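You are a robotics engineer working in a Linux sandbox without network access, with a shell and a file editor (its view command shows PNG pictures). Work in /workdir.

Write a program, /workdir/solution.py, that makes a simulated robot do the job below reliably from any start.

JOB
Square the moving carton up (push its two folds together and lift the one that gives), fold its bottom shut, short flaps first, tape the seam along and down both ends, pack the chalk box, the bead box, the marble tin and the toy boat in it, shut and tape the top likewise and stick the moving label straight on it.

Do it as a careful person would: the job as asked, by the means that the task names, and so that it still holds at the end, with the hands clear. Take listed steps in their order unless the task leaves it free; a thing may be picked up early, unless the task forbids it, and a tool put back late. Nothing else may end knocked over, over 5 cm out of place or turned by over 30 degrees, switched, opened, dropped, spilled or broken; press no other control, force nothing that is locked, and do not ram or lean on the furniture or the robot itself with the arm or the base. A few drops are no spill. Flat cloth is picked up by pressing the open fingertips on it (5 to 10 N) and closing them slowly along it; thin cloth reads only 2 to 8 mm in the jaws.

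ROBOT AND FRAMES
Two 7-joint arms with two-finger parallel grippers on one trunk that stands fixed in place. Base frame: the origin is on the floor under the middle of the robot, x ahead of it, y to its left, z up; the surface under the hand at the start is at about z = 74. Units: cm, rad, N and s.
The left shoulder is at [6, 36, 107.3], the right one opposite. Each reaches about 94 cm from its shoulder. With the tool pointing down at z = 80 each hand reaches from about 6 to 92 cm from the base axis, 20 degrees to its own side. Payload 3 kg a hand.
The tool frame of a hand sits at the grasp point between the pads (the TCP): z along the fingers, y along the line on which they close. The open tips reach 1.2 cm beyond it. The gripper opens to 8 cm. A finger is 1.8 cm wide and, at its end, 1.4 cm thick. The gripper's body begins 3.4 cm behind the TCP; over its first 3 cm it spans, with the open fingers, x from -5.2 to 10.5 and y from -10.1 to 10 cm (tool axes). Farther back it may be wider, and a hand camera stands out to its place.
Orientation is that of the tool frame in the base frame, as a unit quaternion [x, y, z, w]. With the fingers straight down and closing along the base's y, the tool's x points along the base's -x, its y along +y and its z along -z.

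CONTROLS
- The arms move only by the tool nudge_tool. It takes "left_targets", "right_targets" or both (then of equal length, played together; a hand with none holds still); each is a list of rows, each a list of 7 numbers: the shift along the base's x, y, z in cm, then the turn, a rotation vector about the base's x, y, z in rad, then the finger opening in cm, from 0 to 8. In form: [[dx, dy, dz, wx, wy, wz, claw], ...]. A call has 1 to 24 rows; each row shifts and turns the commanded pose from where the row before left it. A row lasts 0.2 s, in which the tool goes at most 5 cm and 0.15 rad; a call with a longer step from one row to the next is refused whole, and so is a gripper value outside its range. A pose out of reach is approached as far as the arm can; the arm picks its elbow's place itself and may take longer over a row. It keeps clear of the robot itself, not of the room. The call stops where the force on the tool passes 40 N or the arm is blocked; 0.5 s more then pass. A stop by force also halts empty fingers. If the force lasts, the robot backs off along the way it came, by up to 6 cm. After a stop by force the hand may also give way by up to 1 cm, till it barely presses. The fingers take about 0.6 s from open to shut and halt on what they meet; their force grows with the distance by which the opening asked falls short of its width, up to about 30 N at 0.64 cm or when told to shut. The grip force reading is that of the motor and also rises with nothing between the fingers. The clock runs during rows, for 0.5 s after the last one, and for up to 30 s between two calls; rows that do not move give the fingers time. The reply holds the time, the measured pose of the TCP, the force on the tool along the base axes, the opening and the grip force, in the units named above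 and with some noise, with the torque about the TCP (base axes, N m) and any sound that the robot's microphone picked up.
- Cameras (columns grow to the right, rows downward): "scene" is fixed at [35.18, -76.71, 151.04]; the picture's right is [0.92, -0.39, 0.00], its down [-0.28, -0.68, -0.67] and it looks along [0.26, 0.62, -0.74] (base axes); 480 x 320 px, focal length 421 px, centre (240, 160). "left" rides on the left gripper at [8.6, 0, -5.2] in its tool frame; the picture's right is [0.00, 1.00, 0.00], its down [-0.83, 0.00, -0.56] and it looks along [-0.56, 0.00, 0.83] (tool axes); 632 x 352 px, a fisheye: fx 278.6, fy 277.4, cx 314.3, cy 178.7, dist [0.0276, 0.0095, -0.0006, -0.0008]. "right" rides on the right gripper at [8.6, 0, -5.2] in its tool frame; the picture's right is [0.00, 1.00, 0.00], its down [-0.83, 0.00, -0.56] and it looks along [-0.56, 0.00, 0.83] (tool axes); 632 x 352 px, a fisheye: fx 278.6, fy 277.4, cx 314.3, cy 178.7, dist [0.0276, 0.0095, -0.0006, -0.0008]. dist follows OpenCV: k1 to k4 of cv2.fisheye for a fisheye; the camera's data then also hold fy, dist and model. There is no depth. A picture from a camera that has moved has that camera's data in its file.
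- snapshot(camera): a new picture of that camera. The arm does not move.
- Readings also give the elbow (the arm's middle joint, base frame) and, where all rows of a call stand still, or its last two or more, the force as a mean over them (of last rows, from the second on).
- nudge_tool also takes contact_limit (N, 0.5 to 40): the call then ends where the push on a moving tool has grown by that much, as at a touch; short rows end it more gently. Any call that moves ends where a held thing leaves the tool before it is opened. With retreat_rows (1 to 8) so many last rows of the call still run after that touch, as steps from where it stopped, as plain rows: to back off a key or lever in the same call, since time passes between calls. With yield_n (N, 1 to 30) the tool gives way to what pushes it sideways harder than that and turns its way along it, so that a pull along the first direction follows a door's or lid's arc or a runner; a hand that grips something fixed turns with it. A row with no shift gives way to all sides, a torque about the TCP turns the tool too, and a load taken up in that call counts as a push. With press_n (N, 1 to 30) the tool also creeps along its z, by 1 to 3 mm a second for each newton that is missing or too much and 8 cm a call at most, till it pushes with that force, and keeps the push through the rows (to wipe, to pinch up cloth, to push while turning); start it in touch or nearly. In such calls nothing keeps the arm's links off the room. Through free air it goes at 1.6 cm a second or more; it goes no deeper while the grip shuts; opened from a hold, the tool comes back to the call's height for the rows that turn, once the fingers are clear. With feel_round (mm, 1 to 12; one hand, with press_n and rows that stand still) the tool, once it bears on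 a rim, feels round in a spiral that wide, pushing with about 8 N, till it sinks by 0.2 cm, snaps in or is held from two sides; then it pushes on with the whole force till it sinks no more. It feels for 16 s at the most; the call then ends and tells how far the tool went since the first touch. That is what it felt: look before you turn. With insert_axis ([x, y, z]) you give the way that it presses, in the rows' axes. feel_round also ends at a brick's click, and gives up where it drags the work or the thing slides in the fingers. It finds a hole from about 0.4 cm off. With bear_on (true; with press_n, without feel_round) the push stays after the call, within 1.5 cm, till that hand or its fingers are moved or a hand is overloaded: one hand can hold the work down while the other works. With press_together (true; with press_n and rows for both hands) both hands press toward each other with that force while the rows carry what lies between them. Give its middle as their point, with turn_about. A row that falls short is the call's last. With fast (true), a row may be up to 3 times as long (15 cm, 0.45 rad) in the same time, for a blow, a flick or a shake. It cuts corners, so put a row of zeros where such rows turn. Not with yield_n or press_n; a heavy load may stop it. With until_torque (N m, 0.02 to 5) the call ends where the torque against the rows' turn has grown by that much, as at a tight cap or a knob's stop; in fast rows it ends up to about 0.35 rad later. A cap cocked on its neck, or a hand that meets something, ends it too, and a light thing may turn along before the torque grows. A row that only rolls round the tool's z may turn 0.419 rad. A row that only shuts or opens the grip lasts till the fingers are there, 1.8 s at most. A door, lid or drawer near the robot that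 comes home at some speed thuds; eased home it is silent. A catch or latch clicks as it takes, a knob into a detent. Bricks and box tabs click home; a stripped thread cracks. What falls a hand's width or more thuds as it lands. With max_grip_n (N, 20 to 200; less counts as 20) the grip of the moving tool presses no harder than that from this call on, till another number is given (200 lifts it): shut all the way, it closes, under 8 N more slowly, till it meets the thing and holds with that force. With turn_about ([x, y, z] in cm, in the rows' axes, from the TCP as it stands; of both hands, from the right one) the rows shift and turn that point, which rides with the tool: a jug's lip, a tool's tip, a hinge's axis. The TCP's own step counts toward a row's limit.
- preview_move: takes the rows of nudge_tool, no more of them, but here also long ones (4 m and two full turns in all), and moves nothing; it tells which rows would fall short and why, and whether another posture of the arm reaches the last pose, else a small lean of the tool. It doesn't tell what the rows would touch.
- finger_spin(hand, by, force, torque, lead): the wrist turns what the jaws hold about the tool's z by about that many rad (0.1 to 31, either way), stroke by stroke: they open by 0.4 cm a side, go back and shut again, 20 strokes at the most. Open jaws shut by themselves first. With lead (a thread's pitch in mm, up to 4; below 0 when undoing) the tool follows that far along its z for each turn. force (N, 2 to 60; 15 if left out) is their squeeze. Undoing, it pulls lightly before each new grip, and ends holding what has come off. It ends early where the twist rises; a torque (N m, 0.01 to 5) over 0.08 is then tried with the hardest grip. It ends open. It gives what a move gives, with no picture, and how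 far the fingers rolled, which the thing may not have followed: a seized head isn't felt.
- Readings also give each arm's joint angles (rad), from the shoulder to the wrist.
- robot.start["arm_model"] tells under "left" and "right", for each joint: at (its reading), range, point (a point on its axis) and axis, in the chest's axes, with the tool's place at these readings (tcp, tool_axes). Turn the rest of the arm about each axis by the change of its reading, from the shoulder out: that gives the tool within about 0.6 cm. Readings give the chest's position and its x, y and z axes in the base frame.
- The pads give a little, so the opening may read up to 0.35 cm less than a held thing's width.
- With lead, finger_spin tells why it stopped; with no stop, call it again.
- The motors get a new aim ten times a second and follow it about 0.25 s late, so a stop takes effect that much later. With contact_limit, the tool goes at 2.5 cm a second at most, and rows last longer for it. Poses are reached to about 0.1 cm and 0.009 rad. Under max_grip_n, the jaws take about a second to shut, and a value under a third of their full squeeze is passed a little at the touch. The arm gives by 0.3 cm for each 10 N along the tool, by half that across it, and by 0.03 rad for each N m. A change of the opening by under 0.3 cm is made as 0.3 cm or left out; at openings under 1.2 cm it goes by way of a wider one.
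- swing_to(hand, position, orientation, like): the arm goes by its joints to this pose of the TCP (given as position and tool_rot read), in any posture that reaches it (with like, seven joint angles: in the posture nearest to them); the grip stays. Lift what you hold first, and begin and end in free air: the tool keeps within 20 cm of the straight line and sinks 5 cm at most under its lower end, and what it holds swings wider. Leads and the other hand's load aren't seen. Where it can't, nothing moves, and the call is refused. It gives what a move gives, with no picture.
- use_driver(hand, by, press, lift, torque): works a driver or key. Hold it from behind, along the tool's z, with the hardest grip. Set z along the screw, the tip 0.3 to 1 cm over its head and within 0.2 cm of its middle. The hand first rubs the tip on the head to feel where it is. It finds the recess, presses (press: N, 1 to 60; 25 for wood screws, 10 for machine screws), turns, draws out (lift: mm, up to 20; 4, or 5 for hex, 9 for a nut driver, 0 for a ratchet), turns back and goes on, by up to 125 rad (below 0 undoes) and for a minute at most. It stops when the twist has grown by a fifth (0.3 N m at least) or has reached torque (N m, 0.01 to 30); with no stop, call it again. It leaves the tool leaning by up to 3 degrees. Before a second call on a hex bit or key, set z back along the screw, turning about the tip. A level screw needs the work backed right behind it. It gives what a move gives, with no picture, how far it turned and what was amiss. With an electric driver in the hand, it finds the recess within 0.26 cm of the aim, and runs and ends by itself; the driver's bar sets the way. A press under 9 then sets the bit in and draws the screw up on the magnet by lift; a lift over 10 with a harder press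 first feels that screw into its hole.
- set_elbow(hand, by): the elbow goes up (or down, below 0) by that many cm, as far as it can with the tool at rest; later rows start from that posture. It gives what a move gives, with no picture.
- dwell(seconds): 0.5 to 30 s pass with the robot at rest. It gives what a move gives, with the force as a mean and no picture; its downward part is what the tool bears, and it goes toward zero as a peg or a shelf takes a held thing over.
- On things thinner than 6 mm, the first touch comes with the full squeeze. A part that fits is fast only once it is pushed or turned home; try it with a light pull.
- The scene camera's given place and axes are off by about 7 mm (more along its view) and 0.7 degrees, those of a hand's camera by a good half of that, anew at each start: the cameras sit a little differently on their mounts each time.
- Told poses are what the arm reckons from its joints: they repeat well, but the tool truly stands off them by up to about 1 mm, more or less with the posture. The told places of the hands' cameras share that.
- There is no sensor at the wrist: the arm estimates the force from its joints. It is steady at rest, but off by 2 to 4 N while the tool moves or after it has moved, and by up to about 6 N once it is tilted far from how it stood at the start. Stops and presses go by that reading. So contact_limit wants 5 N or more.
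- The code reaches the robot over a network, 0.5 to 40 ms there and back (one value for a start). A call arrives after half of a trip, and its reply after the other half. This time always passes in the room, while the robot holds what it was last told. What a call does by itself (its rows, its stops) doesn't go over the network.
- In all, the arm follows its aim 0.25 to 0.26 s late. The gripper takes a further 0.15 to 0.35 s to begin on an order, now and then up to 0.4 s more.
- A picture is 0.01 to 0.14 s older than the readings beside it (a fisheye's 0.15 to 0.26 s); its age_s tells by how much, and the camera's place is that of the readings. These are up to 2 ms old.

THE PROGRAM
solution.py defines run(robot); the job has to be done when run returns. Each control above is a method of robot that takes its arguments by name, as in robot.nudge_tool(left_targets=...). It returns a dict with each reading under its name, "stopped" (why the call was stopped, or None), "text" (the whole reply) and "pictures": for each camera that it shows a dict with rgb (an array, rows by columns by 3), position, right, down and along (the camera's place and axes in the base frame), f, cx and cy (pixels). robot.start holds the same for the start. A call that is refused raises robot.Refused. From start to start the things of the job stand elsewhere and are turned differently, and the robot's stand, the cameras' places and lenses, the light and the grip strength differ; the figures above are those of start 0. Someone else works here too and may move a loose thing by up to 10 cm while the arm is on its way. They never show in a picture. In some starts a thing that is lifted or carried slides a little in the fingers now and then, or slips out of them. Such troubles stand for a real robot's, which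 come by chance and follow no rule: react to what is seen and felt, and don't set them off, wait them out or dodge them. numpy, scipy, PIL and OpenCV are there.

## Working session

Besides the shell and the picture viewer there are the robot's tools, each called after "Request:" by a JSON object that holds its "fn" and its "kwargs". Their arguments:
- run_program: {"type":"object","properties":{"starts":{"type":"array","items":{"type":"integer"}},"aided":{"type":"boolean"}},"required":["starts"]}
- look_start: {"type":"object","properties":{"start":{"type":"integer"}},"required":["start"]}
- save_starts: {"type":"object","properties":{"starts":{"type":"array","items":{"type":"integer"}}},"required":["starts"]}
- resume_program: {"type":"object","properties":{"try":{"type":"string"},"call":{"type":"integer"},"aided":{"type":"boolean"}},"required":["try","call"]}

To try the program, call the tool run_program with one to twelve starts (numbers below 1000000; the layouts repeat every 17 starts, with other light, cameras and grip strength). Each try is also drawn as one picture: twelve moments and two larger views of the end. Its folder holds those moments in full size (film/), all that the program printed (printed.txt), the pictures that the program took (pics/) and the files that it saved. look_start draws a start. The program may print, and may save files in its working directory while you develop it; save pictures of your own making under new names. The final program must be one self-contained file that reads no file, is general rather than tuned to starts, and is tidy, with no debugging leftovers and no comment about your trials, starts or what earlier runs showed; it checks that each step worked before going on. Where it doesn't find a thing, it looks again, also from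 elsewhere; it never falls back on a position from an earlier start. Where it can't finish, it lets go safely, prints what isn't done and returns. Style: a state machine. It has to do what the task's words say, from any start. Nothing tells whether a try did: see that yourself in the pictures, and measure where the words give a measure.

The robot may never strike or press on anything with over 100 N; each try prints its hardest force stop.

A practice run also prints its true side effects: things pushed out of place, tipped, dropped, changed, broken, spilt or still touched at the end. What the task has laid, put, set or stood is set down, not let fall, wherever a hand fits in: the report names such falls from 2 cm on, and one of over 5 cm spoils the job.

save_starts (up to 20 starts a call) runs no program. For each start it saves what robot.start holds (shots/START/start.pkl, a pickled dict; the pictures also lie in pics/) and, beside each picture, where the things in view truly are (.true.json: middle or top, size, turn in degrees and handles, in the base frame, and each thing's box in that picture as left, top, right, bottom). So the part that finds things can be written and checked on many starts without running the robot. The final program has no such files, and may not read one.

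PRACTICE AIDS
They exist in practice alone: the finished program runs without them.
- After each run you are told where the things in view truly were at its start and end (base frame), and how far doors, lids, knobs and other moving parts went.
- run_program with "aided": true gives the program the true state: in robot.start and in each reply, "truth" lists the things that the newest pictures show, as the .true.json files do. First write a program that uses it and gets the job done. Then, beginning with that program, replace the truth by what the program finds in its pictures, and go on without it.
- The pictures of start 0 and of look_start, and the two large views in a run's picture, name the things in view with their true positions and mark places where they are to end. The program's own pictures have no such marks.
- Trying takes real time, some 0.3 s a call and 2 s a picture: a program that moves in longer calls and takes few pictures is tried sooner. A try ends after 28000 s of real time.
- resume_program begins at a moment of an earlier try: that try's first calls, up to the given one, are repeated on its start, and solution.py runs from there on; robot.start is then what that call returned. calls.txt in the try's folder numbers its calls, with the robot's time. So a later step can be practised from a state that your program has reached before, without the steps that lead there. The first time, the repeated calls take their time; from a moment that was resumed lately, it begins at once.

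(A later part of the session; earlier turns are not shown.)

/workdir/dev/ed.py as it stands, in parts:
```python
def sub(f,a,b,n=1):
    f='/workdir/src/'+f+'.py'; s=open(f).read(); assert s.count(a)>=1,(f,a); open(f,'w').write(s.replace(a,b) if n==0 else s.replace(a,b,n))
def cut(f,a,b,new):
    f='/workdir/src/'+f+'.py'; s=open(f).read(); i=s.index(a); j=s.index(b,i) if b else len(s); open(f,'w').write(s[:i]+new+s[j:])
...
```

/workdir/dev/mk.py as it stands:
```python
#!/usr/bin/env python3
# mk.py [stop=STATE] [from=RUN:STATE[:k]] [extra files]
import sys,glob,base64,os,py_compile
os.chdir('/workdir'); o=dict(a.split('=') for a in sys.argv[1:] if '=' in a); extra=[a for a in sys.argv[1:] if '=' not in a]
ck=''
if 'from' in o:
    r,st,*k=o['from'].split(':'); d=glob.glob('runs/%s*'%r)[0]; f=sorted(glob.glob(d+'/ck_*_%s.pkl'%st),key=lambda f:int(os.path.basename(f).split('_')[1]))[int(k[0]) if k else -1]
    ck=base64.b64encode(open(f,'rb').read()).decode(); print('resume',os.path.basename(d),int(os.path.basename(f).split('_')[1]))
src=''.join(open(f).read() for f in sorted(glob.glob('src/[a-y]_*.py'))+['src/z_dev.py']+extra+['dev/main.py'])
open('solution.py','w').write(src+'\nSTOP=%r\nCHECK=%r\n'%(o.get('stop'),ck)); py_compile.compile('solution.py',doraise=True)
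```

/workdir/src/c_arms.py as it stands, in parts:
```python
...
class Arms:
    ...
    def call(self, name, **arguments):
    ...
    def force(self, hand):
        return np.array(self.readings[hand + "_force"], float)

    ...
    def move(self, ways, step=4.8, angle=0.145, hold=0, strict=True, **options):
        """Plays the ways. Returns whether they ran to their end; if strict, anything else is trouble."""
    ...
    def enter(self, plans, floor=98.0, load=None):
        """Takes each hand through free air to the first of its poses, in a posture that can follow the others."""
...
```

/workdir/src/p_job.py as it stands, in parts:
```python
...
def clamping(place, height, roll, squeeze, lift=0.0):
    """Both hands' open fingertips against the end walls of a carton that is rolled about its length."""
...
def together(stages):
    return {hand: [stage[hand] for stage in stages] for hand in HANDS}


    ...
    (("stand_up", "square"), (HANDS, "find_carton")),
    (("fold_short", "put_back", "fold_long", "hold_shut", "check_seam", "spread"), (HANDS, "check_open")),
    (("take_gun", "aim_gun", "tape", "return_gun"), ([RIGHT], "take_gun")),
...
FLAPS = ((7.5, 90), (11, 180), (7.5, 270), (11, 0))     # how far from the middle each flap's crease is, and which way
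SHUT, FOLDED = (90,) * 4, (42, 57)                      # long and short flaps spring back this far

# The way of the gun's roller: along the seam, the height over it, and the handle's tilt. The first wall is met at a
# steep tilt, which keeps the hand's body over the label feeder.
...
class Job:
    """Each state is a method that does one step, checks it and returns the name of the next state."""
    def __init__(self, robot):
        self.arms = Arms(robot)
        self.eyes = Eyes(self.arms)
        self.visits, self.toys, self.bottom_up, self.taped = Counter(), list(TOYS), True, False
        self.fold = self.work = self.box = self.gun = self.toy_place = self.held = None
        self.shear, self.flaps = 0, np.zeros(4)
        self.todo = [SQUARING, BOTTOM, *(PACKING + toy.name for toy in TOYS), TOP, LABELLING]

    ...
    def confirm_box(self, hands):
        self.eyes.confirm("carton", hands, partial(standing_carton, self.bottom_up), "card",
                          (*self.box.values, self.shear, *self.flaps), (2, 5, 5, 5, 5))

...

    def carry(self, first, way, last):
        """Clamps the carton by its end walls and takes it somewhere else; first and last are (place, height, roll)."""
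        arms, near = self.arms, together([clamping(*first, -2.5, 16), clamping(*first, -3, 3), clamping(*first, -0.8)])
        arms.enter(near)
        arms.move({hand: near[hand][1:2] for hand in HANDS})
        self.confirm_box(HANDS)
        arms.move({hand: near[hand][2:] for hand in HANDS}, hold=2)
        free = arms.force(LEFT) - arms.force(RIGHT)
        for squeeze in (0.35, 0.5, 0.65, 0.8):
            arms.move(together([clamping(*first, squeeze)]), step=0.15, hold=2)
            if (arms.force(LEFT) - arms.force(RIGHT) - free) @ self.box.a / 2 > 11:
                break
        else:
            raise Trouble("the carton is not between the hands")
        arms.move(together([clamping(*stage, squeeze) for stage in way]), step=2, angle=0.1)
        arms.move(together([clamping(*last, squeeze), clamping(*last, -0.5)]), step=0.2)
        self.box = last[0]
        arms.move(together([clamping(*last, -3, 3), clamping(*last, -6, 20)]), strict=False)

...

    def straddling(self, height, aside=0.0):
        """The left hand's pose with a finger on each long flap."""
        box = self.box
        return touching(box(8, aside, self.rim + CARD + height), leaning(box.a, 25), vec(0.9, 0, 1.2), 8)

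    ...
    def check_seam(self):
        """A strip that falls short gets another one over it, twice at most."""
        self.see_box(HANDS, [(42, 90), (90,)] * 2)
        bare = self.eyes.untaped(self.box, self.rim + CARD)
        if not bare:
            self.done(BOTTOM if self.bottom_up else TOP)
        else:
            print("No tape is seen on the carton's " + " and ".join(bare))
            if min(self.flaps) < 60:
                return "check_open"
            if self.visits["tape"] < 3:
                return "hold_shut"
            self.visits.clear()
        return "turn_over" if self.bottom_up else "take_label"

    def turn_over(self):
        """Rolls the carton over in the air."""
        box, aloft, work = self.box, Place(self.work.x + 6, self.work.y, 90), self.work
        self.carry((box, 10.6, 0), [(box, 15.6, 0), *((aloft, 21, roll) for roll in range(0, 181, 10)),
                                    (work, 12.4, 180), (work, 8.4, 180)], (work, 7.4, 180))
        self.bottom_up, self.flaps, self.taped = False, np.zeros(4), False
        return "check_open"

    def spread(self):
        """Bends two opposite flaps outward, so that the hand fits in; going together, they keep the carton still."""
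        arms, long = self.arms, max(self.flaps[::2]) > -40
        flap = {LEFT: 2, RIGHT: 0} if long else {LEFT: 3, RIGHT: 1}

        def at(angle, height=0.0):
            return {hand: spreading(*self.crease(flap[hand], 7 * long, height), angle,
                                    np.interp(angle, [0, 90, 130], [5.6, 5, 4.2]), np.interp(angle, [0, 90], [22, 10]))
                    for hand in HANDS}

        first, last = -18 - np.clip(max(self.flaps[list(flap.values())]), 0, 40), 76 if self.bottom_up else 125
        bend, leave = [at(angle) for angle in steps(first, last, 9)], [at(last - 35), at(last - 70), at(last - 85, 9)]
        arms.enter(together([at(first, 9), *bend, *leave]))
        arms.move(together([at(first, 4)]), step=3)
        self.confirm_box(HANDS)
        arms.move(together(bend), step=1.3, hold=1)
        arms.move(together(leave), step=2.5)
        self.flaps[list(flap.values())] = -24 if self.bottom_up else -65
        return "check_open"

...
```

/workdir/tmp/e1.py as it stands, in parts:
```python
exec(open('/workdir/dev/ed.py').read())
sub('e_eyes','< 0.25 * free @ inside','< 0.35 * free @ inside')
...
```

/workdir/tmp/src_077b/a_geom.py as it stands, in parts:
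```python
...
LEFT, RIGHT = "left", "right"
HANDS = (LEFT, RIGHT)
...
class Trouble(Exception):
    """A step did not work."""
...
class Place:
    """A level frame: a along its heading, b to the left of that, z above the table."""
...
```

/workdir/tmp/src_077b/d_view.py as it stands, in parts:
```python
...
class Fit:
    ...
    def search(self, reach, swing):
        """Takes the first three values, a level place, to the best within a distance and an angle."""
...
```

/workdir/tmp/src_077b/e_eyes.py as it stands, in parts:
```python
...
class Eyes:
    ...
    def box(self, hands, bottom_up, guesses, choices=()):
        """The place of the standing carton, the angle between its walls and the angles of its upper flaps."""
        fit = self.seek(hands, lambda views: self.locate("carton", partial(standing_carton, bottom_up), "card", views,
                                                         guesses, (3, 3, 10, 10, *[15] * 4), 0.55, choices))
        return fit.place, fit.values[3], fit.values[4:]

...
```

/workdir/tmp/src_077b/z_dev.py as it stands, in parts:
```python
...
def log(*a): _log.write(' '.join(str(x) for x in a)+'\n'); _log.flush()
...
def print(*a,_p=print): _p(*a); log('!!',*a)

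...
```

View /workdir/runs/078_start322/film.png

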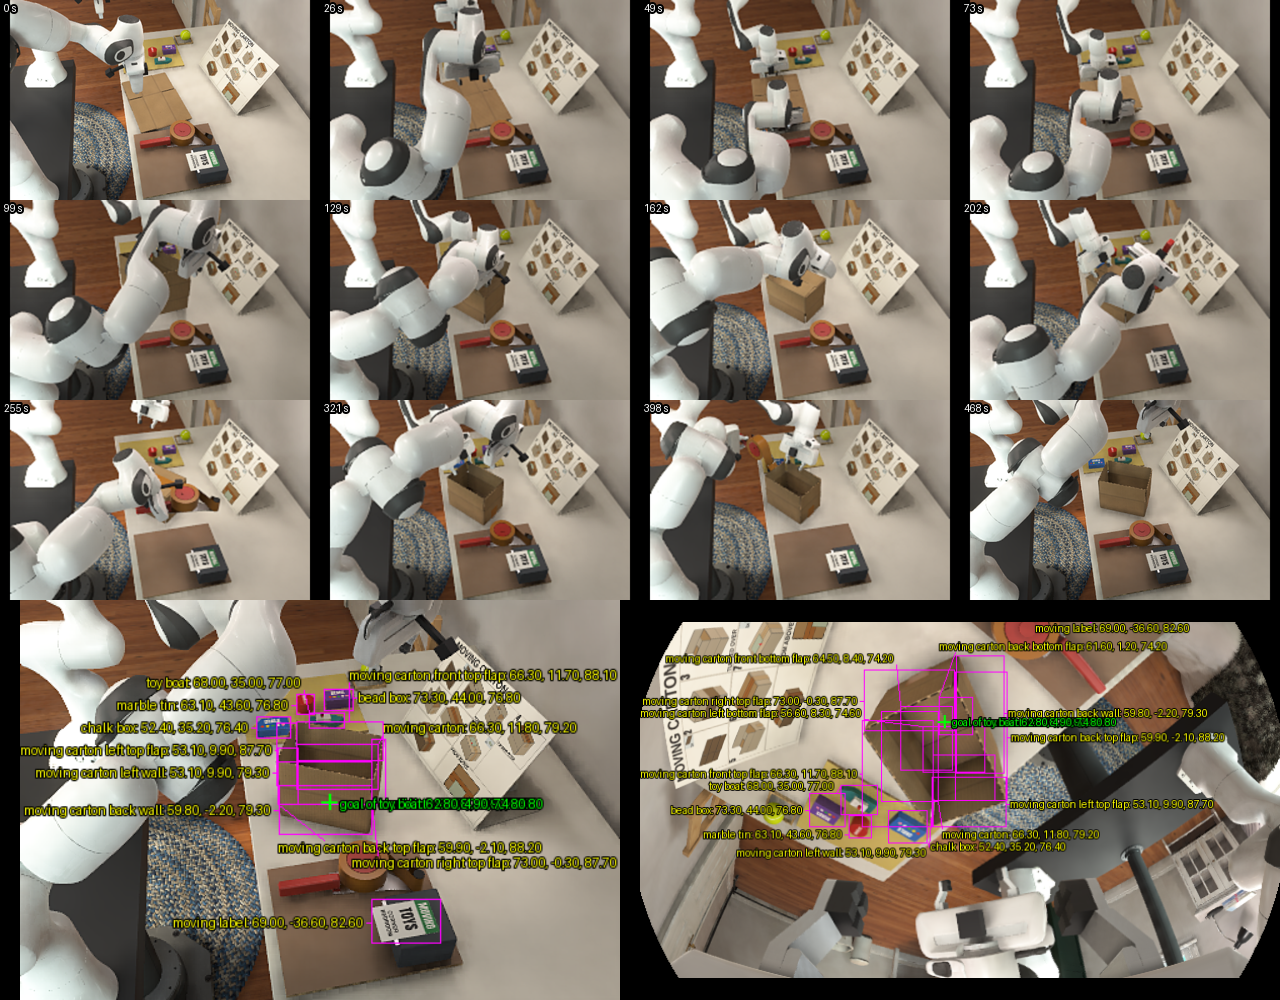

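```bash
cd /workdir && cat > tmp/t31.py <<'E'
import re,glob,sys
for pat in sys.argv[1:]:
  for d in sorted(glob.glob('runs/%s*'%pat),key=lambda d:int(d.split('start')[1])%17):
    L=open(d+'/log.txt').read().split('\n'); st=''; Q=[]
    for l in L+['== end']:
        if l.startswith('=='):
            if st=='turn_over' and len(Q)>6:
                k=max(i for i,q in enumerate(Q) if abs(float(q[1].split()[2])-95.5)<1.2 and i<len(Q)-1)
                print(d[5:],'%2d'%(int(d.split('start')[1])%17),' | '.join('%ss %s [%s]'%q for q in Q[k:k+3]))
            st=l.split()[1]; Q=[]
        m=re.search(r'(\d+)s L\[([^]]*)\] F\[[^]]*\] o\S+ q\[([^]]*)\]',l)
        if m: Q.append(m.groups())
E
python3 tmp/t31.py 077_ 078_
```

```text
077_start306  0 314s 63.6 1.5 95.7 [-0.71 1.36 1.52 2.09 0.98 -0.33 -0.09] | 319s 51.8 -0.3 83.7 [0.18 0.53 0.51 2.09 2.42 0.16 0.24] | 321s 51.4 0.3 82.7 [0.19 0.53 0.49 2.11 2.43 0.19 0.23]
077_start307  1 294s 69.2 1.6 95.6 [-0.55 1.06 1.29 1.88 1.16 -0.07 0.02] | 298s 58.0 0.2 83.4 [-0.02 0.70 0.70 1.94 2.00 0.04 0.46] | 301s 57.5 0.7 82.6 [0.01 0.69 0.66 1.96 2.05 0.08 0.42]
077_start308  2 344s 63.5 8.8 95.7 [-0.91 1.24 1.48 2.22 0.92 -0.17 0.02] | 348s 50.5 6.4 83.6 [0.01 0.44 0.56 2.25 2.61 0.22 0.07] | 351s 50.1 6.7 82.7 [0.01 0.45 0.54 2.26 2.62 0.25 0.05]
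077_start310  4 323s 63.6 11.2 95.6 [0.97 0.39 -0.75 2.21 2.01 1.05 -0.14] | 328s 50.3 8.5 83.6 [1.29 0.42 -0.70 2.40 2.34 0.54 0.72] | 331s 49.8 8.8 82.6 [1.31 0.44 -0.72 2.42 2.37 0.58 0.70]
077_start311  5 313s 63.8 3.7 95.7 [-0.77 1.33 1.50 2.14 0.94 -0.29 -0.04] | 318s 51.5 1.8 83.5 [0.15 0.50 0.50 2.13 2.51 0.18 0.17] | 320s 50.9 2.2 82.6 [0.15 0.50 0.48 2.16 2.51 0.21 0.15]
077_start300 11 312s 63.6 2.2 95.6 [-0.73 1.39 1.53 2.10 0.98 -0.34 -0.12] | 317s 51.6 0.4 83.7 [0.18 0.51 0.49 2.10 2.45 0.16 0.22] | 319s 51.3 0.8 82.6 [0.20 0.52 0.47 2.12 2.47 0.20 0.20]
077_start301 12 308s 63.6 4.0 95.6 [-0.78 1.33 1.50 2.15 0.93 -0.29 -0.02] | 313s 51.4 2.0 83.6 [0.14 0.49 0.51 2.14 2.51 0.18 0.16] | 315s 50.9 2.4 82.6 [0.14 0.50 0.49 2.16 2.51 0.22 0.15]
077_start302 13 322s 63.6 8.9 95.6 [-0.91 1.25 1.48 2.22 0.92 -0.17 0.01] | 327s 50.6 6.4 83.5 [0.00 0.44 0.56 2.24 2.60 0.22 0.08] | 329s 50.2 6.8 82.6 [0.01 0.45 0.55 2.26 2.60 0.26 0.06]
077_start303 14 305s 63.6 1.6 95.6 [-0.68 1.30 1.50 2.08 1.03 -0.35 -0.03] | 310s 51.8 -0.1 83.5 [0.20 0.53 0.49 2.09 2.43 0.16 0.24] | 313s 51.4 0.4 82.5 [0.21 0.53 0.46 2.11 2.45 0.20 0.21]
077_start304 15 306s 63.6 6.3 95.6 [-0.84 1.28 1.49 2.18 0.93 -0.23 -0.01] | 311s 51.0 4.1 83.7 [0.09 0.46 0.53 2.19 2.55 0.20 0.13] | 314s 50.6 4.6 82.7 [0.10 0.47 0.50 2.21 2.57 0.23 0.11]
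077_start305 16 292s 63.6 16.4 95.4 [0.94 0.43 -0.86 2.24 1.97 1.24 -0.22] | 298s 49.7 13.1 83.5 [1.37 0.41 -0.85 2.49 2.37 0.60 0.70] | 300s 49.2 13.4 82.5 [1.36 0.43 -0.84 2.51 2.40 0.64 0.68]
078_start323  0 314s 63.8 1.4 95.5 [-0.70 1.39 1.53 2.08 0.98 -0.35 -0.11] | 319s 51.9 -0.3 83.6 [0.18 0.53 0.51 2.08 2.42 0.15 0.24] | 321s 51.5 0.1 82.6 [0.19 0.53 0.49 2.10 2.44 0.19 0.21]
078_start324  1 302s 69.5 1.7 95.6 [-0.61 1.19 1.36 1.92 0.94 -0.10 0.07] | 306s 58.3 0.2 83.5 [-0.40 1.10 1.19 2.08 1.05 -0.42 1.05] | 309s 57.8 0.7 82.6 [-0.43 1.15 1.21 2.11 0.99 -0.45 1.06]
078_start325  2 328s 63.5 8.8 95.6 [-0.91 1.24 1.48 2.23 0.91 -0.17 0.02] | 334s 50.5 6.4 83.6 [-0.00 0.44 0.57 2.25 2.61 0.22 0.07] | 336s 50.1 6.8 82.6 [0.01 0.45 0.55 2.26 2.62 0.25 0.05]
078_start326  3 312s 63.7 16.9 95.7 [-1.13 1.13 1.44 2.32 0.78 0.01 0.14] | 319s 49.5 13.6 83.6 [0.33 0.27 0.14 2.44 2.50 0.37 0.31] | 322s 49.1 14.0 82.6 [0.33 0.29 0.13 2.45 2.52 0.41 0.28]
078_start315  9 316s 63.6 2.1 95.7 [-0.72 1.38 1.53 2.10 1.00 -0.33 -0.12] | 321s 51.7 0.3 83.6 [0.19 0.51 0.48 2.10 2.46 0.17 0.21] | 323s 51.3 0.8 82.7 [0.20 0.52 0.47 2.12 2.48 0.20 0.19]
078_start316 10 315s 63.6 12.0 95.6 [-1.00 1.19 1.46 2.27 0.83 -0.09 0.10] | 320s 50.1 9.2 83.5 [-0.09 0.41 0.60 2.31 2.63 0.24 0.03] | 322s 49.8 9.5 82.5 [-0.08 0.42 0.58 2.32 2.64 0.27 0.01]
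078_start317 11 314s 63.8 2.6 95.6 [-0.71 1.26 1.49 2.09 1.04 -0.30 -0.01] | 319s 51.7 0.8 83.5 [0.18 0.51 0.49 2.11 2.47 0.17 0.21] | 321s 51.3 1.1 82.5 [0.20 0.52 0.46 2.13 2.49 0.21 0.18]
078_start318 12 308s 63.6 3.8 95.6 [-0.78 1.34 1.51 2.15 0.92 -0.29 -0.03] | 313s 51.3 1.8 83.6 [0.15 0.49 0.50 2.14 2.53 0.19 0.15] | 316s 50.9 2.3 82.5 [0.15 0.50 0.48 2.16 2.54 0.22 0.13]
078_start319 13 334s 63.7 8.9 95.6 [-0.91 1.23 1.46 2.23 0.84 -0.17 0.09] | 339s 50.6 6.4 83.5 [0.00 0.44 0.56 2.24 2.59 0.22 0.08] | 341s 50.2 6.7 82.6 [0.01 0.45 0.55 2.26 2.59 0.26 0.07]
078_start320 14 314s 63.6 2.1 95.7 [-0.73 1.35 1.51 2.12 0.93 -0.32 -0.03] | 319s 51.6 0.3 83.6 [0.18 0.52 0.50 2.10 2.46 0.17 0.21] | 321s 51.3 0.8 82.7 [0.19 0.52 0.48 2.12 2.47 0.20 0.19]
078_start321 15 314s 63.7 6.6 95.6 [-0.85 1.28 1.49 2.19 0.90 -0.23 0.02] | 319s 50.9 4.4 83.5 [0.08 0.46 0.53 2.20 2.57 0.20 0.11] | 322s 50.5 4.8 82.6 [0.08 0.47 0.52 2.22 2.57 0.23 0.09]
078_start322 16 294s 63.6 16.4 95.7 [-1.11 1.12 1.45 2.31 0.81 0.00 0.12] | 299s 49.7 13.1 84.9 [-0.28 0.34 0.73 2.39 2.63 0.24 0.04] | 302s 47.2 15.7 104.7 [-0.30 -0.56 0.78 2.70 1.56 0.57 1.55]
```

```bash
cd /workdir && cat > tmp/e.py <<'E'
exec(open('/workdir/dev/ed.py').read())
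cut('p_job','    def carry(self, first, way, last):','    def straddling(','''    def clamp(self, *stage):
        """Takes the carton by its end walls. A stage is a place, the fingers' height and how far the carton is rolled."""
        arms, near = self.arms, together([clamping(*stage, -2.5, 16), clamping(*stage, -3, 3), clamping(*stage, -0.8)])
        arms.enter(near)
        arms.move({hand: near[hand][1:2] for hand in HANDS})
        self.confirm_box(HANDS)
        arms.move({hand: near[hand][2:] for hand in HANDS}, hold=2)
        free = arms.force(LEFT) - arms.force(RIGHT)
        for self.squeeze in (0.35, 0.5, 0.65, 0.8):
            arms.move(together([clamping(*stage, self.squeeze)]), step=0.15, hold=2)
            if (arms.force(LEFT) - arms.force(RIGHT) - free) @ self.box.a / 2 > 11:
                return
        raise Trouble("the carton is not between the hands")

    def carry(self, stages, step=2.0):
        self.arms.move(together([clamping(*stage, self.squeeze) for stage in stages]), step, step / 20)

    def put_back(self):
        """Returns a carton that has been moved to the place where the arms can tape it."""
        self.clamp(self.box, CLAMPED[self.bottom_up], 180)
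        self.carry([(self.box, CLAMPED[self.bottom_up] + 1, 180)])
        return "set_down"

    def set_down(self):
        self.box, stage = self.work, (self.work, CLAMPED[self.bottom_up], 180)
        self.carry([(self.work, stage[1] + 1, 180)], 1.2)
        self.arms.move(together([clamping(*stage, self.squeeze), clamping(*stage, -0.5)]), step=0.2)
        self.arms.move(together([clamping(*stage, -3, 3), clamping(*stage, -6, 20)]), strict=False)
        return "check_open"

''')
cut('p_job','    def turn_over(self):','    def spread(','''    def turn_over(self):
        """Rolls the carton over in the air. The left elbow then has to be up for the wrist to get down smoothly."""
        aloft = Place(self.work.x + 6, self.work.y, 90)
        self.clamp(self.box, 10.6, 0)
        self.carry([(self.box, 15.6, 0), *((aloft, 21, roll) for roll in range(0, 181, 10))])
        self.box, self.bottom_up, self.flaps, self.taped = self.work, False, np.zeros(4), False
        self.arms.call("set_elbow", hand=LEFT, by=20)
        self.carry([(self.work, 12.4, 180)])
        return "set_down"

''')
sub('p_job','''SHUT, FOLDED = (90,) * 4, (42, 57)                      # long and short flaps spring back this far
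''','''SHUT, FOLDED = (90,) * 4, (42, 57)                      # long and short flaps spring back this far
CLAMPED = {True: 12.5, False: 7.4}                      # the fingers' height on a carton that is bottom up or not
''')
sub('p_job','''(("fold_short", "put_back", "fold_long",''','''(("fold_short", "put_back", "set_down", "fold_long",''')
sub('p_job','''        self.shear, self.flaps = 0, np.zeros(4)
        self.todo''','''        self.shear, self.squeeze, self.flaps = 0, 0, np.zeros(4)
        self.todo''')
sub('p_job','''        """A strip that falls short gets another one over it, twice at most."""
''','''        """A strip that falls short gets another one over it, twice at most."""
        if self.toys and not self.bottom_up:
            return "check_open"
''')
E
cat dev/ed.py; python3 tmp/e.py && python3 dev/mk.py from=078_start322:turn_over:0 stop=spread
```

```text
def sub(f,a,b,n=1):
    f='/workdir/src/'+f+'.py'; s=open(f).read(); assert s.count(a)>=1,(f,a); open(f,'w').write(s.replace(a,b) if n==0 else s.replace(a,b,n))
def cut(f,a,b,new):
    f='/workdir/src/'+f+'.py'; s=open(f).read(); i=s.index(a); j=s.index(b,i) if b else len(s); open(f,'w').write(s[:i]+new+s[j:])
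def add(f,new):
    open('/workdir/src/'+f+'.py','a').write(new)
resume 078_start322 199
```

```bash
cd /workdir && cat > tmp/e.py <<'E'
exec(open('/workdir/dev/ed.py').read())
sub('p_job','''        if self.toys and not self.bottom_up:
            return "check_open"
''','')
cut('p_job','    def carry(self, stages','    def straddling(','''    def carry(self, stages):
        self.arms.move(together([clamping(*stage, self.squeeze) for stage in stages]), step=2, angle=0.1)

    def put_back(self):
        """Returns a carton that has been moved to the place where the arms can tape it."""
        self.clamp(self.box, CLAMPED[self.bottom_up], 180)
        self.carry([(self.box, CLAMPED[self.bottom_up] + 3, 180)])
        return "set_down"

    def set_down(self):
        """With the left elbow up, its wrist stays clear of the joints' ends on the way down."""
        arms, self.box, height = self.arms, self.work, CLAMPED[self.bottom_up]
        arms.call("set_elbow", hand=LEFT, by=20)
        self.carry([(self.box, height + lift, 180) for lift in (3, 1)])
        arms.move(together([clamping(self.box, height, 180, squeeze) for squeeze in (self.squeeze, -0.5)]), step=0.2)
        arms.move(together([clamping(self.box, height, 180, *clear) for clear in ((-3, 3), (-6, 20))]), strict=False)
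        return "check_open"

''')
cut('p_job','    def turn_over(self):','    def spread(','''    def turn_over(self):
        """Rolls the carton over in the air."""
        aloft = Place(self.work.x + 6, self.work.y, 90)
        self.clamp(self.box, 10.6, 0)
        self.carry([(self.box, 15.6, 0), *((aloft, 21, roll) for roll in range(0, 181, 10))])
        self.bottom_up, self.flaps, self.taped = False, np.zeros(4), False
        return "set_down"

''')
E
python3 tmp/e.py && python3 dev/mk.py from=078_start322:turn_over:0 stop=spread
```

```text
resume 078_start322 199
```

Request:
{"fn": "resume_program", "kwargs": {"try": "078_start322", "call": 199, "aided": true}}

```text
start 322: the program ran to its end; ended at 335 s after 51 calls; force stops 1, the hardest at 40 N; side effects: none; picture: runs/079_start322/film.png
truly, at the start (base frame, cm): moving carton middle [56.5, 13.8, 74.2], turned -81.0 degrees; chalk box middle [52.4, 35.2, 76.4], turned -3.0 degrees; moving carton inside top [52.1, 13.2, 81.8], turned -81.0 degrees; bead box middle [73.3, 44.0, 76.8], turned -3.0 degrees; marble tin middle [63.1, 43.6, 76.8], turned -90.0 degrees; toy boat middle [68.0, 35.0, 77.0], turned -4.0 degrees; moving label middle [69.0, -36.6, 82.6], turned -90.0 degrees; moving carton back bottom flap middle [50.1, -2.3, 75.1], turned to 0.0 degrees (shut 90.0, open 0.0); moving carton back wall middle [58.9, -1.0, 75.1], turned to 178.0 degrees (shut 90.0, open 0.0); red tape gun middle [61.8, -20.3, 78.0], turned 0.0 degrees; moving carton front bottom flap middle [47.8, 12.5, 74.2], turned to 0.0 degrees (shut 90.0, open 0.0); moving carton back top flap middle [67.6, 0.4, 75.1], turned to 0.0 degrees (shut 90.0, open 0.0); moving carton left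 bottom flap middle [47.6, 16.0, 74.8], turned to 0.0 degrees (shut 90.0, open 0.0); small brown play board middle [62.0, -28.8, 74.5], turned -90.0 degrees; moving carton left wall middle [56.0, 17.3, 74.8], turned to 2.0 degrees (shut 90.0, open 0.0); moving carton front top flap middle [65.3, 15.2, 74.2], turned to 0.0 degrees (shut 90.0, open 0.0)
truly, at the end (base frame, cm): moving carton middle [63.6, 8.3, 79.2], turned -51.0 degrees; chalk box middle [52.4, 35.2, 76.4], turned -3.0 degrees; moving carton inside top [57.7, 3.5, 74.8], turned -51.0 degrees; bead box middle [73.3, 44.0, 76.8], turned -3.0 degrees; marble tin middle [63.1, 43.6, 76.8], turned -90.0 degrees; toy boat middle [68.0, 35.0, 77.0], turned -4.0 degrees; moving label middle [69.0, -36.6, 82.6], turned -90.0 degrees; moving carton right top flap middle [65.0, -5.4, 87.7], turned to -0.0 degrees (shut 90.0, open 0.0); moving carton left top flap middle [50.8, 11.9, 87.7], turned to 0.0 degrees (shut 90.0, open 0.0); moving carton front top flap middle [63.5, 8.3, 88.1], turned to 1.2 degrees (shut 90.0, open 0.0); moving carton back top flap middle [52.2, -1.8, 88.1], turned to 1.3 degrees (shut 90.0, open 0.0); moving carton right wall middle [64.9, -5.4, 79.2], turned to 87.5 degrees (shut 90.0, open 0.0); moving carton left wall middle [50.8, 11.9, 79.2], turned to 87.5 degrees (shut 90.0, open 0.0); moving carton back wall middle [52.1, -1.9, 79.2], turned to 92.5 degrees (shut 90.0, open 0.0); red tape gun middle [61.8, -20.2, 78.0], turned -1.0 degrees; moving carton right bottom flap middle [62.4, -2.6, 74.5], turned to 89.7 degrees (shut 90.0, open 0.0)
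truly, parts that move: moving carton back bottom flap turns from 90 (shut) to 0 (open) degrees: 0 at the start, -28.2 to 90.3 on the way, 90 at the end; moving carton back wall turns from 90 (shut) to 0 (open) degrees: 178 at the start, 74.4 to 178 on the way, 92.5 at the end; moving carton front bottom flap turns from 90 (shut) to 0 (open) degrees: 0 at the start, -28.1 to 90.3 on the way, 90.1 at the end; moving carton back top flap turns from 90 (shut) to 0 (open) degrees: 0 at the start, -0.1 to 3.8 on the way, 1.3 at the end; moving carton left bottom flap turns from 90 (shut) to 0 (open) degrees: 0 at the start, 0 to 96.7 on the way, 89.7 at the end; moving carton left wall turns from 90 (shut) to 0 (open) degrees: 2 at the start, 2 to 105.6 on the way, 87.5 at the end; moving carton front top flap turns from 90 (shut) to 0 (open) degrees: 0 at the start, -0.2 to 2.8 on the way, 1.2 at the end; moving carton left top flap turns from 90 (shut) to 0 (open) degrees: 0 at the start, 0 to 0 on the way, 0 at the end
In turn_over: a move ended early (stopped in row 8 (left hand): the force on the tool passed its limit at 40 N (the readings are from after the stop); the commanded pose is now the measured one)
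```

```bash
cd /workdir && grep -v "^   " runs/079_start322/log.txt | sed 's/ o8.0//g' | cut -c1-300 | head -50
```

```text
== turn_over 199 268s
#201 270s L[49.7 20.0 109.2] F[-0.8 1.2 0.1] q[-1.64 0.69 2.12 2.37 -0.62 1.10 0.01] R[66.2 -13.4 109.3] F[1.2 0.5 -0.4] q[-0.68 0.98 1.55 1.52 -0.84 1.57 -1.49] 
#202 272s sw L[47.7 19.1 102.6] F[-2.7 4.5 -0.5] q[-1.74 0.81 1.76 2.73 -1.50 0.17 0.50] 
#203 272s L[47.7 19.0 102.6] F[-2.1 4.6 -0.7] q[-1.73 0.82 1.76 2.73 -1.48 0.18 0.48] 
#206 274s R[68.8 -12.5 102.6] F[0.3 1.0 0.2] q[-0.55 1.33 1.50 1.18 -0.52 1.68 -1.65] 
#207 275s L[47.7 14.4 101.7] F[-2.8 3.5 -0.1] q[-1.55 0.69 1.72 2.64 -1.71 0.13 0.84] R[68.9 -7.9 101.7] F[2.0 1.0 -0.6] q[-0.45 1.36 1.50 1.13 -0.55 1.65 -1.61] 
#208 276s L[47.3 14.7 88.7] F[-2.2 4.5 -1.5] q[-1.25 1.06 1.29 2.57 -2.40 0.38 1.16] R[69.2 -8.3 88.7] F[1.1 2.0 1.1] q[-0.46 1.48 1.37 1.18 -0.61 1.51 -1.72] 
#211 278s L[48.9 13.1 85.7] F[-3.2 4.9 -1.5] q[-1.15 1.15 1.22 2.49 -2.46 0.42 1.17] R[67.7 -6.7 85.8] F[1.8 0.2 -1.0] q[-0.46 1.47 1.29 1.26 -0.56 1.41 -1.74] 
#212 280s L[49.4 12.4 85.7] F[-11.7 9.1 -0.9] q[-1.12 1.15 1.21 2.47 -2.44 0.41 1.15] R[67.3 -6.2 85.8] F[9.3 -4.6 0.1] q[-0.47 1.46 1.29 1.29 -0.57 1.38 -1.72] 
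#213 281s L[49.5 12.4 85.7] F[-13.5 10.8 -1.0] q[-1.11 1.15 1.21 2.47 -2.44 0.41 1.15] R[67.3 -6.2 85.8] F[10.5 -6.1 -0.3] q[-0.47 1.46 1.29 1.29 -0.57 1.38 -1.72] 
#214 283s L[49.5 12.3 85.7] F[-16.1 13.5 -1.3] q[-1.11 1.15 1.21 2.47 -2.44 0.41 1.15] R[67.3 -6.3 85.8] F[14.0 -9.4 -0.6] q[-0.47 1.46 1.29 1.29 -0.57 1.38 -1.72] 
#215 285s L[55.1 14.4 92.3] F[-3.0 7.2 -0.6] q[-1.16 1.03 1.25 2.42 -1.36 0.19 -0.04] R[66.7 -8.7 93.0] F[0.6 -1.5 -0.1] q[-0.71 1.34 1.37 1.63 -0.55 1.12 -1.42] stopped in row 8 (left hand): the force on the tool passed its limit at 40 N (the readings are from after the stop); the commanded pose is
!! In turn_over: a move ended early (stopped in row 8 (left hand): the force on the tool passed its limit at 40 N (the readings are from after the stop); the commanded pose is now the measured one)
#216 287s L[53.6 17.7 104.8] F[-2.9 3.8 -0.3] q[-1.49 1.11 1.69 2.53 -1.02 0.49 -0.23] R[68.2 -11.8 104.8] F[0.1 0.4 0.5] q[-0.74 1.21 1.48 1.51 -0.43 1.32 -1.41] 
== check_seam 216 287s
#219 290s L[49.9 11.9 107.7] F[-0.7 1.1 0.2] q[-1.30 0.68 1.94 2.28 -0.69 1.08 0.19] R[66.5 -5.3 107.6] F[0.9 -0.7 -0.5] q[-0.44 0.93 1.37 1.41 -0.76 1.50 -1.46] 
== turn_over 221 290s
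#224 293s L[55.8 17.6 101.7] F[-2.4 3.3 -0.4] q[-1.41 1.04 1.56 2.49 -1.10 0.36 -0.17] R[70.4 -9.3 101.7] F[0.2 0.9 -0.3] q[-0.59 1.28 1.44 1.34 -0.46 1.38 -1.47] 
#225 294s L[55.6 18.1 88.7] F[-3.1 4.6 -0.6] q[-1.13 0.98 1.09 2.40 -1.48 0.04 0.04] R[70.7 -9.9 88.8] F[2.1 0.6 -1.5] q[-0.58 1.42 1.31 1.36 -0.54 1.25 -1.57] 
#228 295s L[56.7 16.1 85.8] F[-1.6 4.1 -1.5] q[-0.96 1.00 0.98 2.28 -1.69 -0.02 0.27] R[69.6 -7.8 85.8] F[0.6 -0.9 -1.0] q[-0.56 1.45 1.28 1.40 -0.55 1.18 -1.56] 
#229 298s L[57.0 15.3 85.7] F[-9.6 11.7 1.5] q[-0.94 1.00 0.97 2.26 -1.66 -0.01 0.24] R[69.5 -7.3 85.8] F[5.7 -9.5 -0.9] q[-0.56 1.44 1.27 1.41 -0.56 1.15 -1.55] 
#230 299s L[57.0 15.2 85.7] F[-10.5 14.6 0.1] q[-0.94 1.00 0.97 2.26 -1.66 -0.01 0.25] R[69.5 -7.3 85.8] F[7.2 -11.9 -0.6] q[-0.56 1.44 1.27 1.41 -0.56 1.15 -1.55] 
#231 304s L[64.5 16.2 95.3] F[-1.5 15.9 1.5] q[-1.00 1.48 1.35 1.79 0.01 1.08 -0.64] R[64.6 -9.5 95.2] F[-0.2 -11.3 -5.7] q[-0.87 1.44 1.33 1.79 0.07 0.96 -0.66] 
#232 310s L[63.6 16.3 95.8] F[-2.8 14.1 -0.6] q[-1.03 0.86 1.39 2.29 0.91 0.04 0.36] R[63.5 -9.4 95.8] F[1.1 -9.5 -3.9] q[-0.83 0.90 1.38 2.21 1.00 -0.07 0.32] 
#233 312s L[64.2 16.3 96.2] F[1.2 13.0 -0.5] q[-0.66 0.48 0.90 2.06 0.63 0.73 1.26] R[64.0 -9.4 96.2] F[-2.0 -10.2 -1.5] q[-0.44 0.48 0.80 2.01 0.69 0.68 1.30] 
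== set_down 233 312s
#234 313s L[64.2 16.2 96.2] F[-1.2 11.5 -1.1] q[-0.20 0.34 0.40 2.03 0.90 0.87 1.11] left hand out of reach, approached as far as the arm can: row 1
#235 316s L[49.6 13.0 83.6] F[-9.5 11.5 -1.2] q[0.03 0.31 0.43 2.41 2.55 0.33 0.18] R[66.5 -6.3 83.8] F[6.1 -8.0 1.1] q[-0.15 1.01 0.61 1.37 0.20 1.23 1.04] 
#236 319s L[49.2 13.3 82.6] F[-2.7 4.8 -1.0] q[0.03 0.33 0.41 2.42 2.57 0.36 0.16] R[66.8 -6.6 82.6] F[-0.3 1.0 0.7] q[-0.15 1.04 0.60 1.35 0.20 1.23 1.03] 
#237 320s L[45.5 17.5 102.5] F[-3.7 4.8 -1.5] q[0.06 -0.46 0.43 2.77 1.58 0.40 1.42] R[70.5 -10.7 102.6] F[0.8 -0.7 -0.1] q[-0.19 0.88 0.65 1.09 0.23 1.62 1.16] 
== check_open 237 320s
#238 321s L[45.5 18.6 102.8] F[-3.6 3.1 -0.9] q[0.05 -0.48 0.41 2.79 1.55 0.43 1.42] R[70.6 -11.9 102.8] F[-0.2 0.3 0.9] q[-0.21 0.87 0.65 1.10 0.23 1.63 1.15] 
#239 323s sw L[49.4 11.9 99.7] F[-1.7 2.9 -0.2] q[-0.42 -0.17 0.83 2.47 0.94 0.76 0.97] 
#240 324s sw L[53.2 13.4 103.2] F[-0.5 1.4 -1.3] q[-0.90 0.10 1.24 2.14 0.36 1.10 0.49] 
#241 326s sw L[50.0 20.4 109.3] F[-1.5 0.7 -0.8] q[-1.63 0.71 2.10 2.36 -0.62 1.12 -0.03] 
#242 327s L[50.0 20.4 109.3] F[-1.5 0.7 -0.6] q[-1.63 0.70 2.10 2.35 -0.62 1.12 -0.03] 
#244 330s sw R[68.6 -13.4 106.4] F[-0.5 0.7 0.5] q[-0.36 0.69 0.84 1.34 -0.04 1.48 -0.30] 
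#245 333s sw R[66.0 -13.5 109.3] F[1.4 -1.7 -0.7] q[-0.51 0.50 1.03 1.59 -0.30 1.32 -1.75] 
#246 333s R[66.0 -13.5 109.3] F[0.4 -1.4 -0.9] q[-0.50 0.50 1.03 1.59 -0.30 1.33 -1.75] 
#248 334s L[50.0 12.3 107.7] F[-1.1 1.7 1.2] q[-1.41 0.54 2.00 2.29 -0.55 1.02 0.05] R[66.0 -5.5 107.7] F[1.9 0.2 1.5] q[-0.28 0.62 0.97 1.46 -0.37 1.34 -1.61] 
== spread 250 334s
```

```bash
cd /workdir && cat > tmp/e.py <<'E'
exec(open('/workdir/dev/ed.py').read())
sub('p_job','''    def carry(self, stages):
        self.arms.move(together([clamping(*stage, self.squeeze) for stage in stages]), step=2, angle=0.1)
''','''    def carry(self, stages):
        """Goes slowly, since a wrist that rolls fast lets the hand stray and the squeeze jump."""
        self.arms.move(together([clamping(*stage, self.squeeze) for stage in stages]), step=0.7, angle=0.045)
''')
E
python3 tmp/e.py; cat > tmp/x1.py <<'E'
def _hard(self,*stage,_o=Job.clamp):
    _o(self,*stage); self.squeeze=1.1
    self.arms.move(together([clamping(*stage, self.squeeze)]), step=0.15, hold=2)
Job.clamp=_hard
E
python3 dev/mk.py from=078_start322:turn_over:0 stop=check_open tmp/x1.py
```

```text
resume 078_start322 199
```

Request:
{"fn": "resume_program", "kwargs": {"try": "078_start322", "call": 199, "aided": true}}

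```text
start 322: the program ran to its end; ended at 377 s after 81 calls; force stops 3, the hardest at 40 N; side effects: none; picture: runs/080_start322/film.png
truly, at the start (base frame, cm): moving carton middle [56.5, 13.8, 74.2], turned -81.0 degrees; chalk box middle [52.4, 35.2, 76.4], turned -3.0 degrees; moving carton inside top [52.1, 13.2, 81.8], turned -81.0 degrees; bead box middle [73.3, 44.0, 76.8], turned -3.0 degrees; marble tin middle [63.1, 43.6, 76.8], turned -90.0 degrees; toy boat middle [68.0, 35.0, 77.0], turned -4.0 degrees; moving label middle [69.0, -36.6, 82.6], turned -90.0 degrees; moving carton back bottom flap middle [50.1, -2.3, 75.1], turned to 0.0 degrees (shut 90.0, open 0.0); moving carton back wall middle [58.9, -1.0, 75.1], turned to 178.0 degrees (shut 90.0, open 0.0); red tape gun middle [61.8, -20.3, 78.0], turned 0.0 degrees; moving carton front bottom flap middle [47.8, 12.5, 74.2], turned to 0.0 degrees (shut 90.0, open 0.0); moving carton back top flap middle [67.6, 0.4, 75.1], turned to 0.0 degrees (shut 90.0, open 0.0); moving carton left bottom flap middle [47.6, 16.0, 74.8], turned to 0.0 degrees (shut 90.0, open 0.0); small brown play board middle [62.0, -28.8, 74.5], turned -90.0 degrees; moving carton left wall middle [56.0, 17.3, 74.8], turned to 2.0 degrees (shut 90.0, open 0.0); moving carton front top flap middle [65.3, 15.2, 74.2], turned to 0.0 degrees (shut 90.0, open 0.0)
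truly, at the end (base frame, cm): moving carton middle [63.6, 8.4, 79.2], turned -50.0 degrees; chalk box middle [52.4, 35.2, 76.4], turned -3.0 degrees; moving carton inside top [57.7, 3.5, 74.8], turned -50.0 degrees; bead box middle [73.3, 44.0, 76.8], turned -3.0 degrees; marble tin middle [63.1, 43.6, 76.8], turned -90.0 degrees; toy boat middle [68.0, 35.0, 77.0], turned -4.0 degrees; moving label middle [69.0, -36.6, 82.6], turned -90.0 degrees; moving carton right top flap middle [65.1, -5.3, 87.8], turned to -0.0 degrees (shut 90.0, open 0.0); moving carton left top flap middle [50.8, 11.9, 87.8], turned to 0.0 degrees (shut 90.0, open 0.0); moving carton right wall middle [65.0, -5.3, 79.3], turned to 87.7 degrees (shut 90.0, open 0.0); moving carton left wall middle [50.8, 11.9, 79.3], turned to 87.7 degrees (shut 90.0, open 0.0); moving carton front top flap middle [63.6, 8.4, 88.1], turned to 0.5 degrees (shut 90.0, open 0.0); moving carton back top flap middle [52.3, -1.8, 88.2], turned to 1.0 degrees (shut 90.0, open 0.0); red tape gun middle [61.8, -20.2, 78.0], turned -1.0 degrees; moving carton right bottom flap middle [62.5, -2.5, 74.6], turned to 89.7 degrees (shut 90.0, open 0.0); moving carton left bottom flap middle [53.3, 9.1, 74.6], turned to 89.7 degrees (shut 90.0, open 0.0)
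truly, parts that move: moving carton back bottom flap turns from 90 (shut) to 0 (open) degrees: 0 at the start, 0 to 90.2 on the way, 89.8 at the end; moving carton back wall turns from 90 (shut) to 0 (open) degrees: 178 at the start, 92.3 to 178 on the way, 92.3 at the end; moving carton front bottom flap turns from 90 (shut) to 0 (open) degrees: 0 at the start, 0 to 90.2 on the way, 89.9 at the end; moving carton back top flap turns from 90 (shut) to 0 (open) degrees: 0 at the start, 0 to 1.6 on the way, 1 at the end; moving carton left bottom flap turns from 90 (shut) to 0 (open) degrees: 0 at the start, 0 to 89.9 on the way, 89.7 at the end; moving carton left wall turns from 90 (shut) to 0 (open) degrees: 2 at the start, 2 to 87.7 on the way, 87.7 at the end; moving carton front top flap turns from 90 (shut) to 0 (open) degrees: 0 at the start, 0 to 1.3 on the way, 0.5 at the end; moving carton right bottom flap turns from 90 (shut) to 0 (open) degrees: 89.9 at the start, 89.7 to 89.9 on the way, 89.7 at the end
In turn_over: a move ended early (stopped in row 13 (left hand): the force on the tool passed its limit at 40 N (the readings are from after the stop); the commanded pose is now the measured one)
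In turn_over: a move ended early (stopped in row 14 (left hand): the force on the tool passed its limit at 40 N (the readings are from after the stop); the commanded pose is now the measured one)
In turn_over: a move ended early (stopped in row 15 (left hand): the force on the tool passed its limit at 40 N (the readings are from after the stop); the commanded pose is now the measured one)
```

```bash
cd /workdir && grep -v "^   " runs/080_start322/log.txt | sed 's/ o8.0//g' | cut -c1-260 | sed -n 8,40p
```

```text
#211 278s L[48.9 13.1 85.7] F[-2.8 4.8 -1.1] q[-1.15 1.15 1.21 2.49 -2.46 0.42 1.17] R[67.6 -6.6 85.8] F[0.5 0.4 -0.7] q[-0.46 1.46 1.29 1.26 -0.56 1.40 -1.74] 
#212 280s L[49.4 12.4 85.7] F[-11.5 8.1 -0.5] q[-1.12 1.15 1.21 2.47 -2.44 0.41 1.15] R[67.2 -6.2 85.8] F[8.3 -3.7 -0.7] q[-0.47 1.46 1.29 1.30 -0.56 1.37 -1.72] 
#213 281s L[49.4 12.4 85.7] F[-13.9 11.6 -1.1] q[-1.12 1.15 1.21 2.47 -2.44 0.41 1.15] R[67.3 -6.2 85.8] F[9.9 -6.6 -0.5] q[-0.47 1.46 1.29 1.29 -0.56 1.37 -1.72] 
#214 283s L[49.6 12.3 85.8] F[-21.6 21.4 -1.3] q[-1.11 1.15 1.21 2.46 -2.43 0.41 1.15] R[67.3 -6.4 85.9] F[20.4 -15.7 -1.1] q[-0.48 1.45 1.29 1.30 -0.57 1.37 -1.72] 
#215 286s L[51.4 13.0 91.3] F[-3.6 4.5 -1.2] q[-1.19 1.11 1.30 2.46 -2.05 0.33 0.75] R[67.3 -7.4 91.5] F[0.9 -2.6 0.1] q[-0.56 1.36 1.33 1.42 -0.52 1.32 -1.61] stopped in row 13 (left hand): the force on the tool passed its limit at 40 N (the readings are from
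!! In turn_over: a move ended early (stopped in row 13 (left hand): the force on the tool passed its limit at 40 N (the readings are from after the stop); the commanded pose is now the measured one)
#216 289s L[49.3 15.9 104.8] F[-3.4 4.1 -1.4] q[-1.58 0.97 1.76 2.66 -1.32 0.34 0.28] R[69.4 -10.2 104.7] F[0.9 -0.9 -0.3] q[-0.55 1.23 1.44 1.23 -0.42 1.55 -1.57] 
== check_seam 216 289s
#219 290s L[50.0 12.0 107.7] F[-1.0 1.1 -0.9] q[-1.27 0.73 1.93 2.28 -0.75 1.12 0.23] R[66.5 -5.5 107.7] F[1.2 -1.1 -0.8] q[-0.44 0.91 1.36 1.41 -0.75 1.49 -1.47] 
== turn_over 221 290s
#224 293s L[50.3 15.3 101.8] F[-2.5 3.2 -1.2] q[-1.49 0.78 1.63 2.61 -1.50 0.14 0.50] R[69.7 -8.4 101.7] F[0.8 0.3 0.9] q[-0.48 1.27 1.39 1.18 -0.42 1.55 -1.62] 
#225 294s L[49.9 15.6 88.7] F[-3.1 4.6 -0.2] q[-1.24 1.10 1.24 2.50 -2.25 0.29 0.91] R[70.0 -8.8 88.7] F[1.6 1.1 -1.8] q[-0.47 1.42 1.29 1.21 -0.51 1.42 -1.71] 
#228 295s L[51.4 13.9 85.7] F[-2.3 4.4 -1.8] q[-1.14 1.20 1.18 2.42 -2.33 0.35 0.93] R[68.5 -7.1 85.7] F[0.1 -0.6 0.2] q[-0.47 1.44 1.26 1.28 -0.52 1.34 -1.71] 
#229 298s L[51.8 13.2 85.7] F[-11.0 10.5 -0.9] q[-1.11 1.20 1.18 2.40 -2.31 0.34 0.91] R[68.3 -6.7 85.8] F[6.1 -6.6 0.3] q[-0.48 1.45 1.28 1.30 -0.55 1.32 -1.68] 
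#230 299s L[51.9 13.1 85.7] F[-13.9 12.9 -1.2] q[-1.11 1.20 1.18 2.40 -2.30 0.34 0.91] R[68.3 -6.7 85.8] F[8.8 -8.6 -0.6] q[-0.49 1.45 1.28 1.31 -0.55 1.32 -1.68] 
#231 301s L[52.0 13.0 85.7] F[-21.8 23.7 -0.6] q[-1.10 1.20 1.18 2.39 -2.29 0.34 0.90] R[68.4 -6.8 85.9] F[17.4 -19.6 -0.2] q[-0.49 1.45 1.28 1.31 -0.55 1.32 -1.68] 
#232 304s L[54.2 13.9 91.5] F[-2.6 3.9 -1.5] q[-1.05 0.88 1.14 2.38 -1.72 0.03 0.45] R[68.0 -8.1 91.8] F[2.3 -0.8 -0.6] q[-0.62 1.34 1.32 1.49 -0.51 1.21 -1.53] stopped in row 14 (left hand): the force on the tool passed its limit at 40 N (the readings are fro
!! In turn_over: a move ended early (stopped in row 14 (left hand): the force on the tool passed its limit at 40 N (the readings are from after the stop); the commanded pose is now the measured one)
#233 306s L[52.6 17.1 104.7] F[-3.1 4.1 -1.4] q[-1.52 1.00 1.70 2.58 -1.09 0.36 -0.08] R[69.7 -10.9 104.7] F[-0.4 -1.0 0.7] q[-0.63 1.22 1.45 1.35 -0.41 1.43 -1.49] 
== check_seam 233 306s
#236 308s L[52.5 12.7 107.7] F[-0.9 1.1 -0.6] q[-1.25 0.65 1.87 2.22 -0.68 1.09 0.07] R[67.6 -5.9 107.7] F[2.2 -0.3 -0.5] q[-0.41 0.90 1.31 1.37 -0.72 1.48 -1.43] 
== turn_over 238 308s
#240 309s L[52.4 20.8 109.3] F[-2.1 0.3 -0.1] q[-1.49 0.79 1.98 2.28 -0.73 1.18 -0.03] R[67.5 -13.8 109.3] F[0.7 0.3 -0.5] q[-0.65 0.86 1.41 1.50 -0.70 1.49 -1.50] 
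#241 311s sw L[52.1 20.1 102.6] F[-1.8 3.6 -1.1] q[-1.59 1.05 1.65 2.62 -1.18 0.36 -0.06] 
#242 312s L[52.1 20.1 102.7] F[-1.6 3.6 -0.9] q[-1.59 1.05 1.64 2.62 -1.19 0.36 -0.07] 
#245 314s R[68.6 -15.0 102.7] F[0.2 1.2 -0.2] q[-0.72 1.21 1.42 1.41 -0.38 1.46 -1.57] 
#246 314s L[52.1 15.4 101.7] F[-2.2 3.5 0.3] q[-1.44 0.91 1.58 2.58 -1.27 0.23 0.12] R[68.7 -10.3 101.7] F[1.8 0.4 -2.4] q[-0.63 1.24 1.41 1.39 -0.41 1.41 -1.53] 
#247 316s L[51.8 15.8 88.6] F[-2.8 3.7 0.4] q[-1.18 1.07 1.18 2.43 -2.03 0.17 0.60] R[68.8 -10.8 88.8] F[1.3 1.6 0.9] q[-0.61 1.37 1.28 1.42 -0.49 1.27 -1.63] 
#250 317s L[53.0 14.0 85.7] F[-2.8 3.4 -1.1] q[-1.10 1.19 1.13 2.35 -2.12 0.23 0.63] R[67.8 -8.9 85.7] F[0.8 1.3 0.7] q[-0.59 1.40 1.25 1.46 -0.51 1.20 -1.63] 
#251 320s L[53.4 13.2 85.7] F[-9.8 10.7 0.0] q[-1.07 1.19 1.13 2.33 -2.10 0.23 0.62] R[67.5 -8.4 85.9] F[8.5 -5.9 -0.6] q[-0.59 1.39 1.24 1.48 -0.51 1.17 -1.61] 
#252 321s L[53.5 13.2 85.7] F[-11.9 13.4 -0.4] q[-1.07 1.19 1.13 2.33 -2.10 0.23 0.62] R[67.5 -8.5 85.8] F[10.1 -8.8 -0.7] q[-0.59 1.39 1.24 1.48 -0.51 1.17 -1.61] 
#253 323s L[53.6 13.0 85.7] F[-19.8 25.4 -0.1] q[-1.06 1.19 1.13 2.32 -2.09 0.23 0.61] R[67.7 -8.6 85.9] F[17.0 -21.6 -0.2] q[-0.60 1.39 1.24 1.48 -0.51 1.17 -1.61] 
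#254 326s L[56.6 14.3 92.0] F[-3.3 5.7 -1.2] q[-1.15 1.11 1.26 2.38 -1.28 0.24 -0.20] R[67.0 -9.4 92.4] F[0.9 -1.7 0.8] q[-0.73 1.29 1.32 1.67 -0.48 1.04 -1.43] stopped in row 15 (left hand): the force on the tool passed its limit at 40 N (the readings are fro
```

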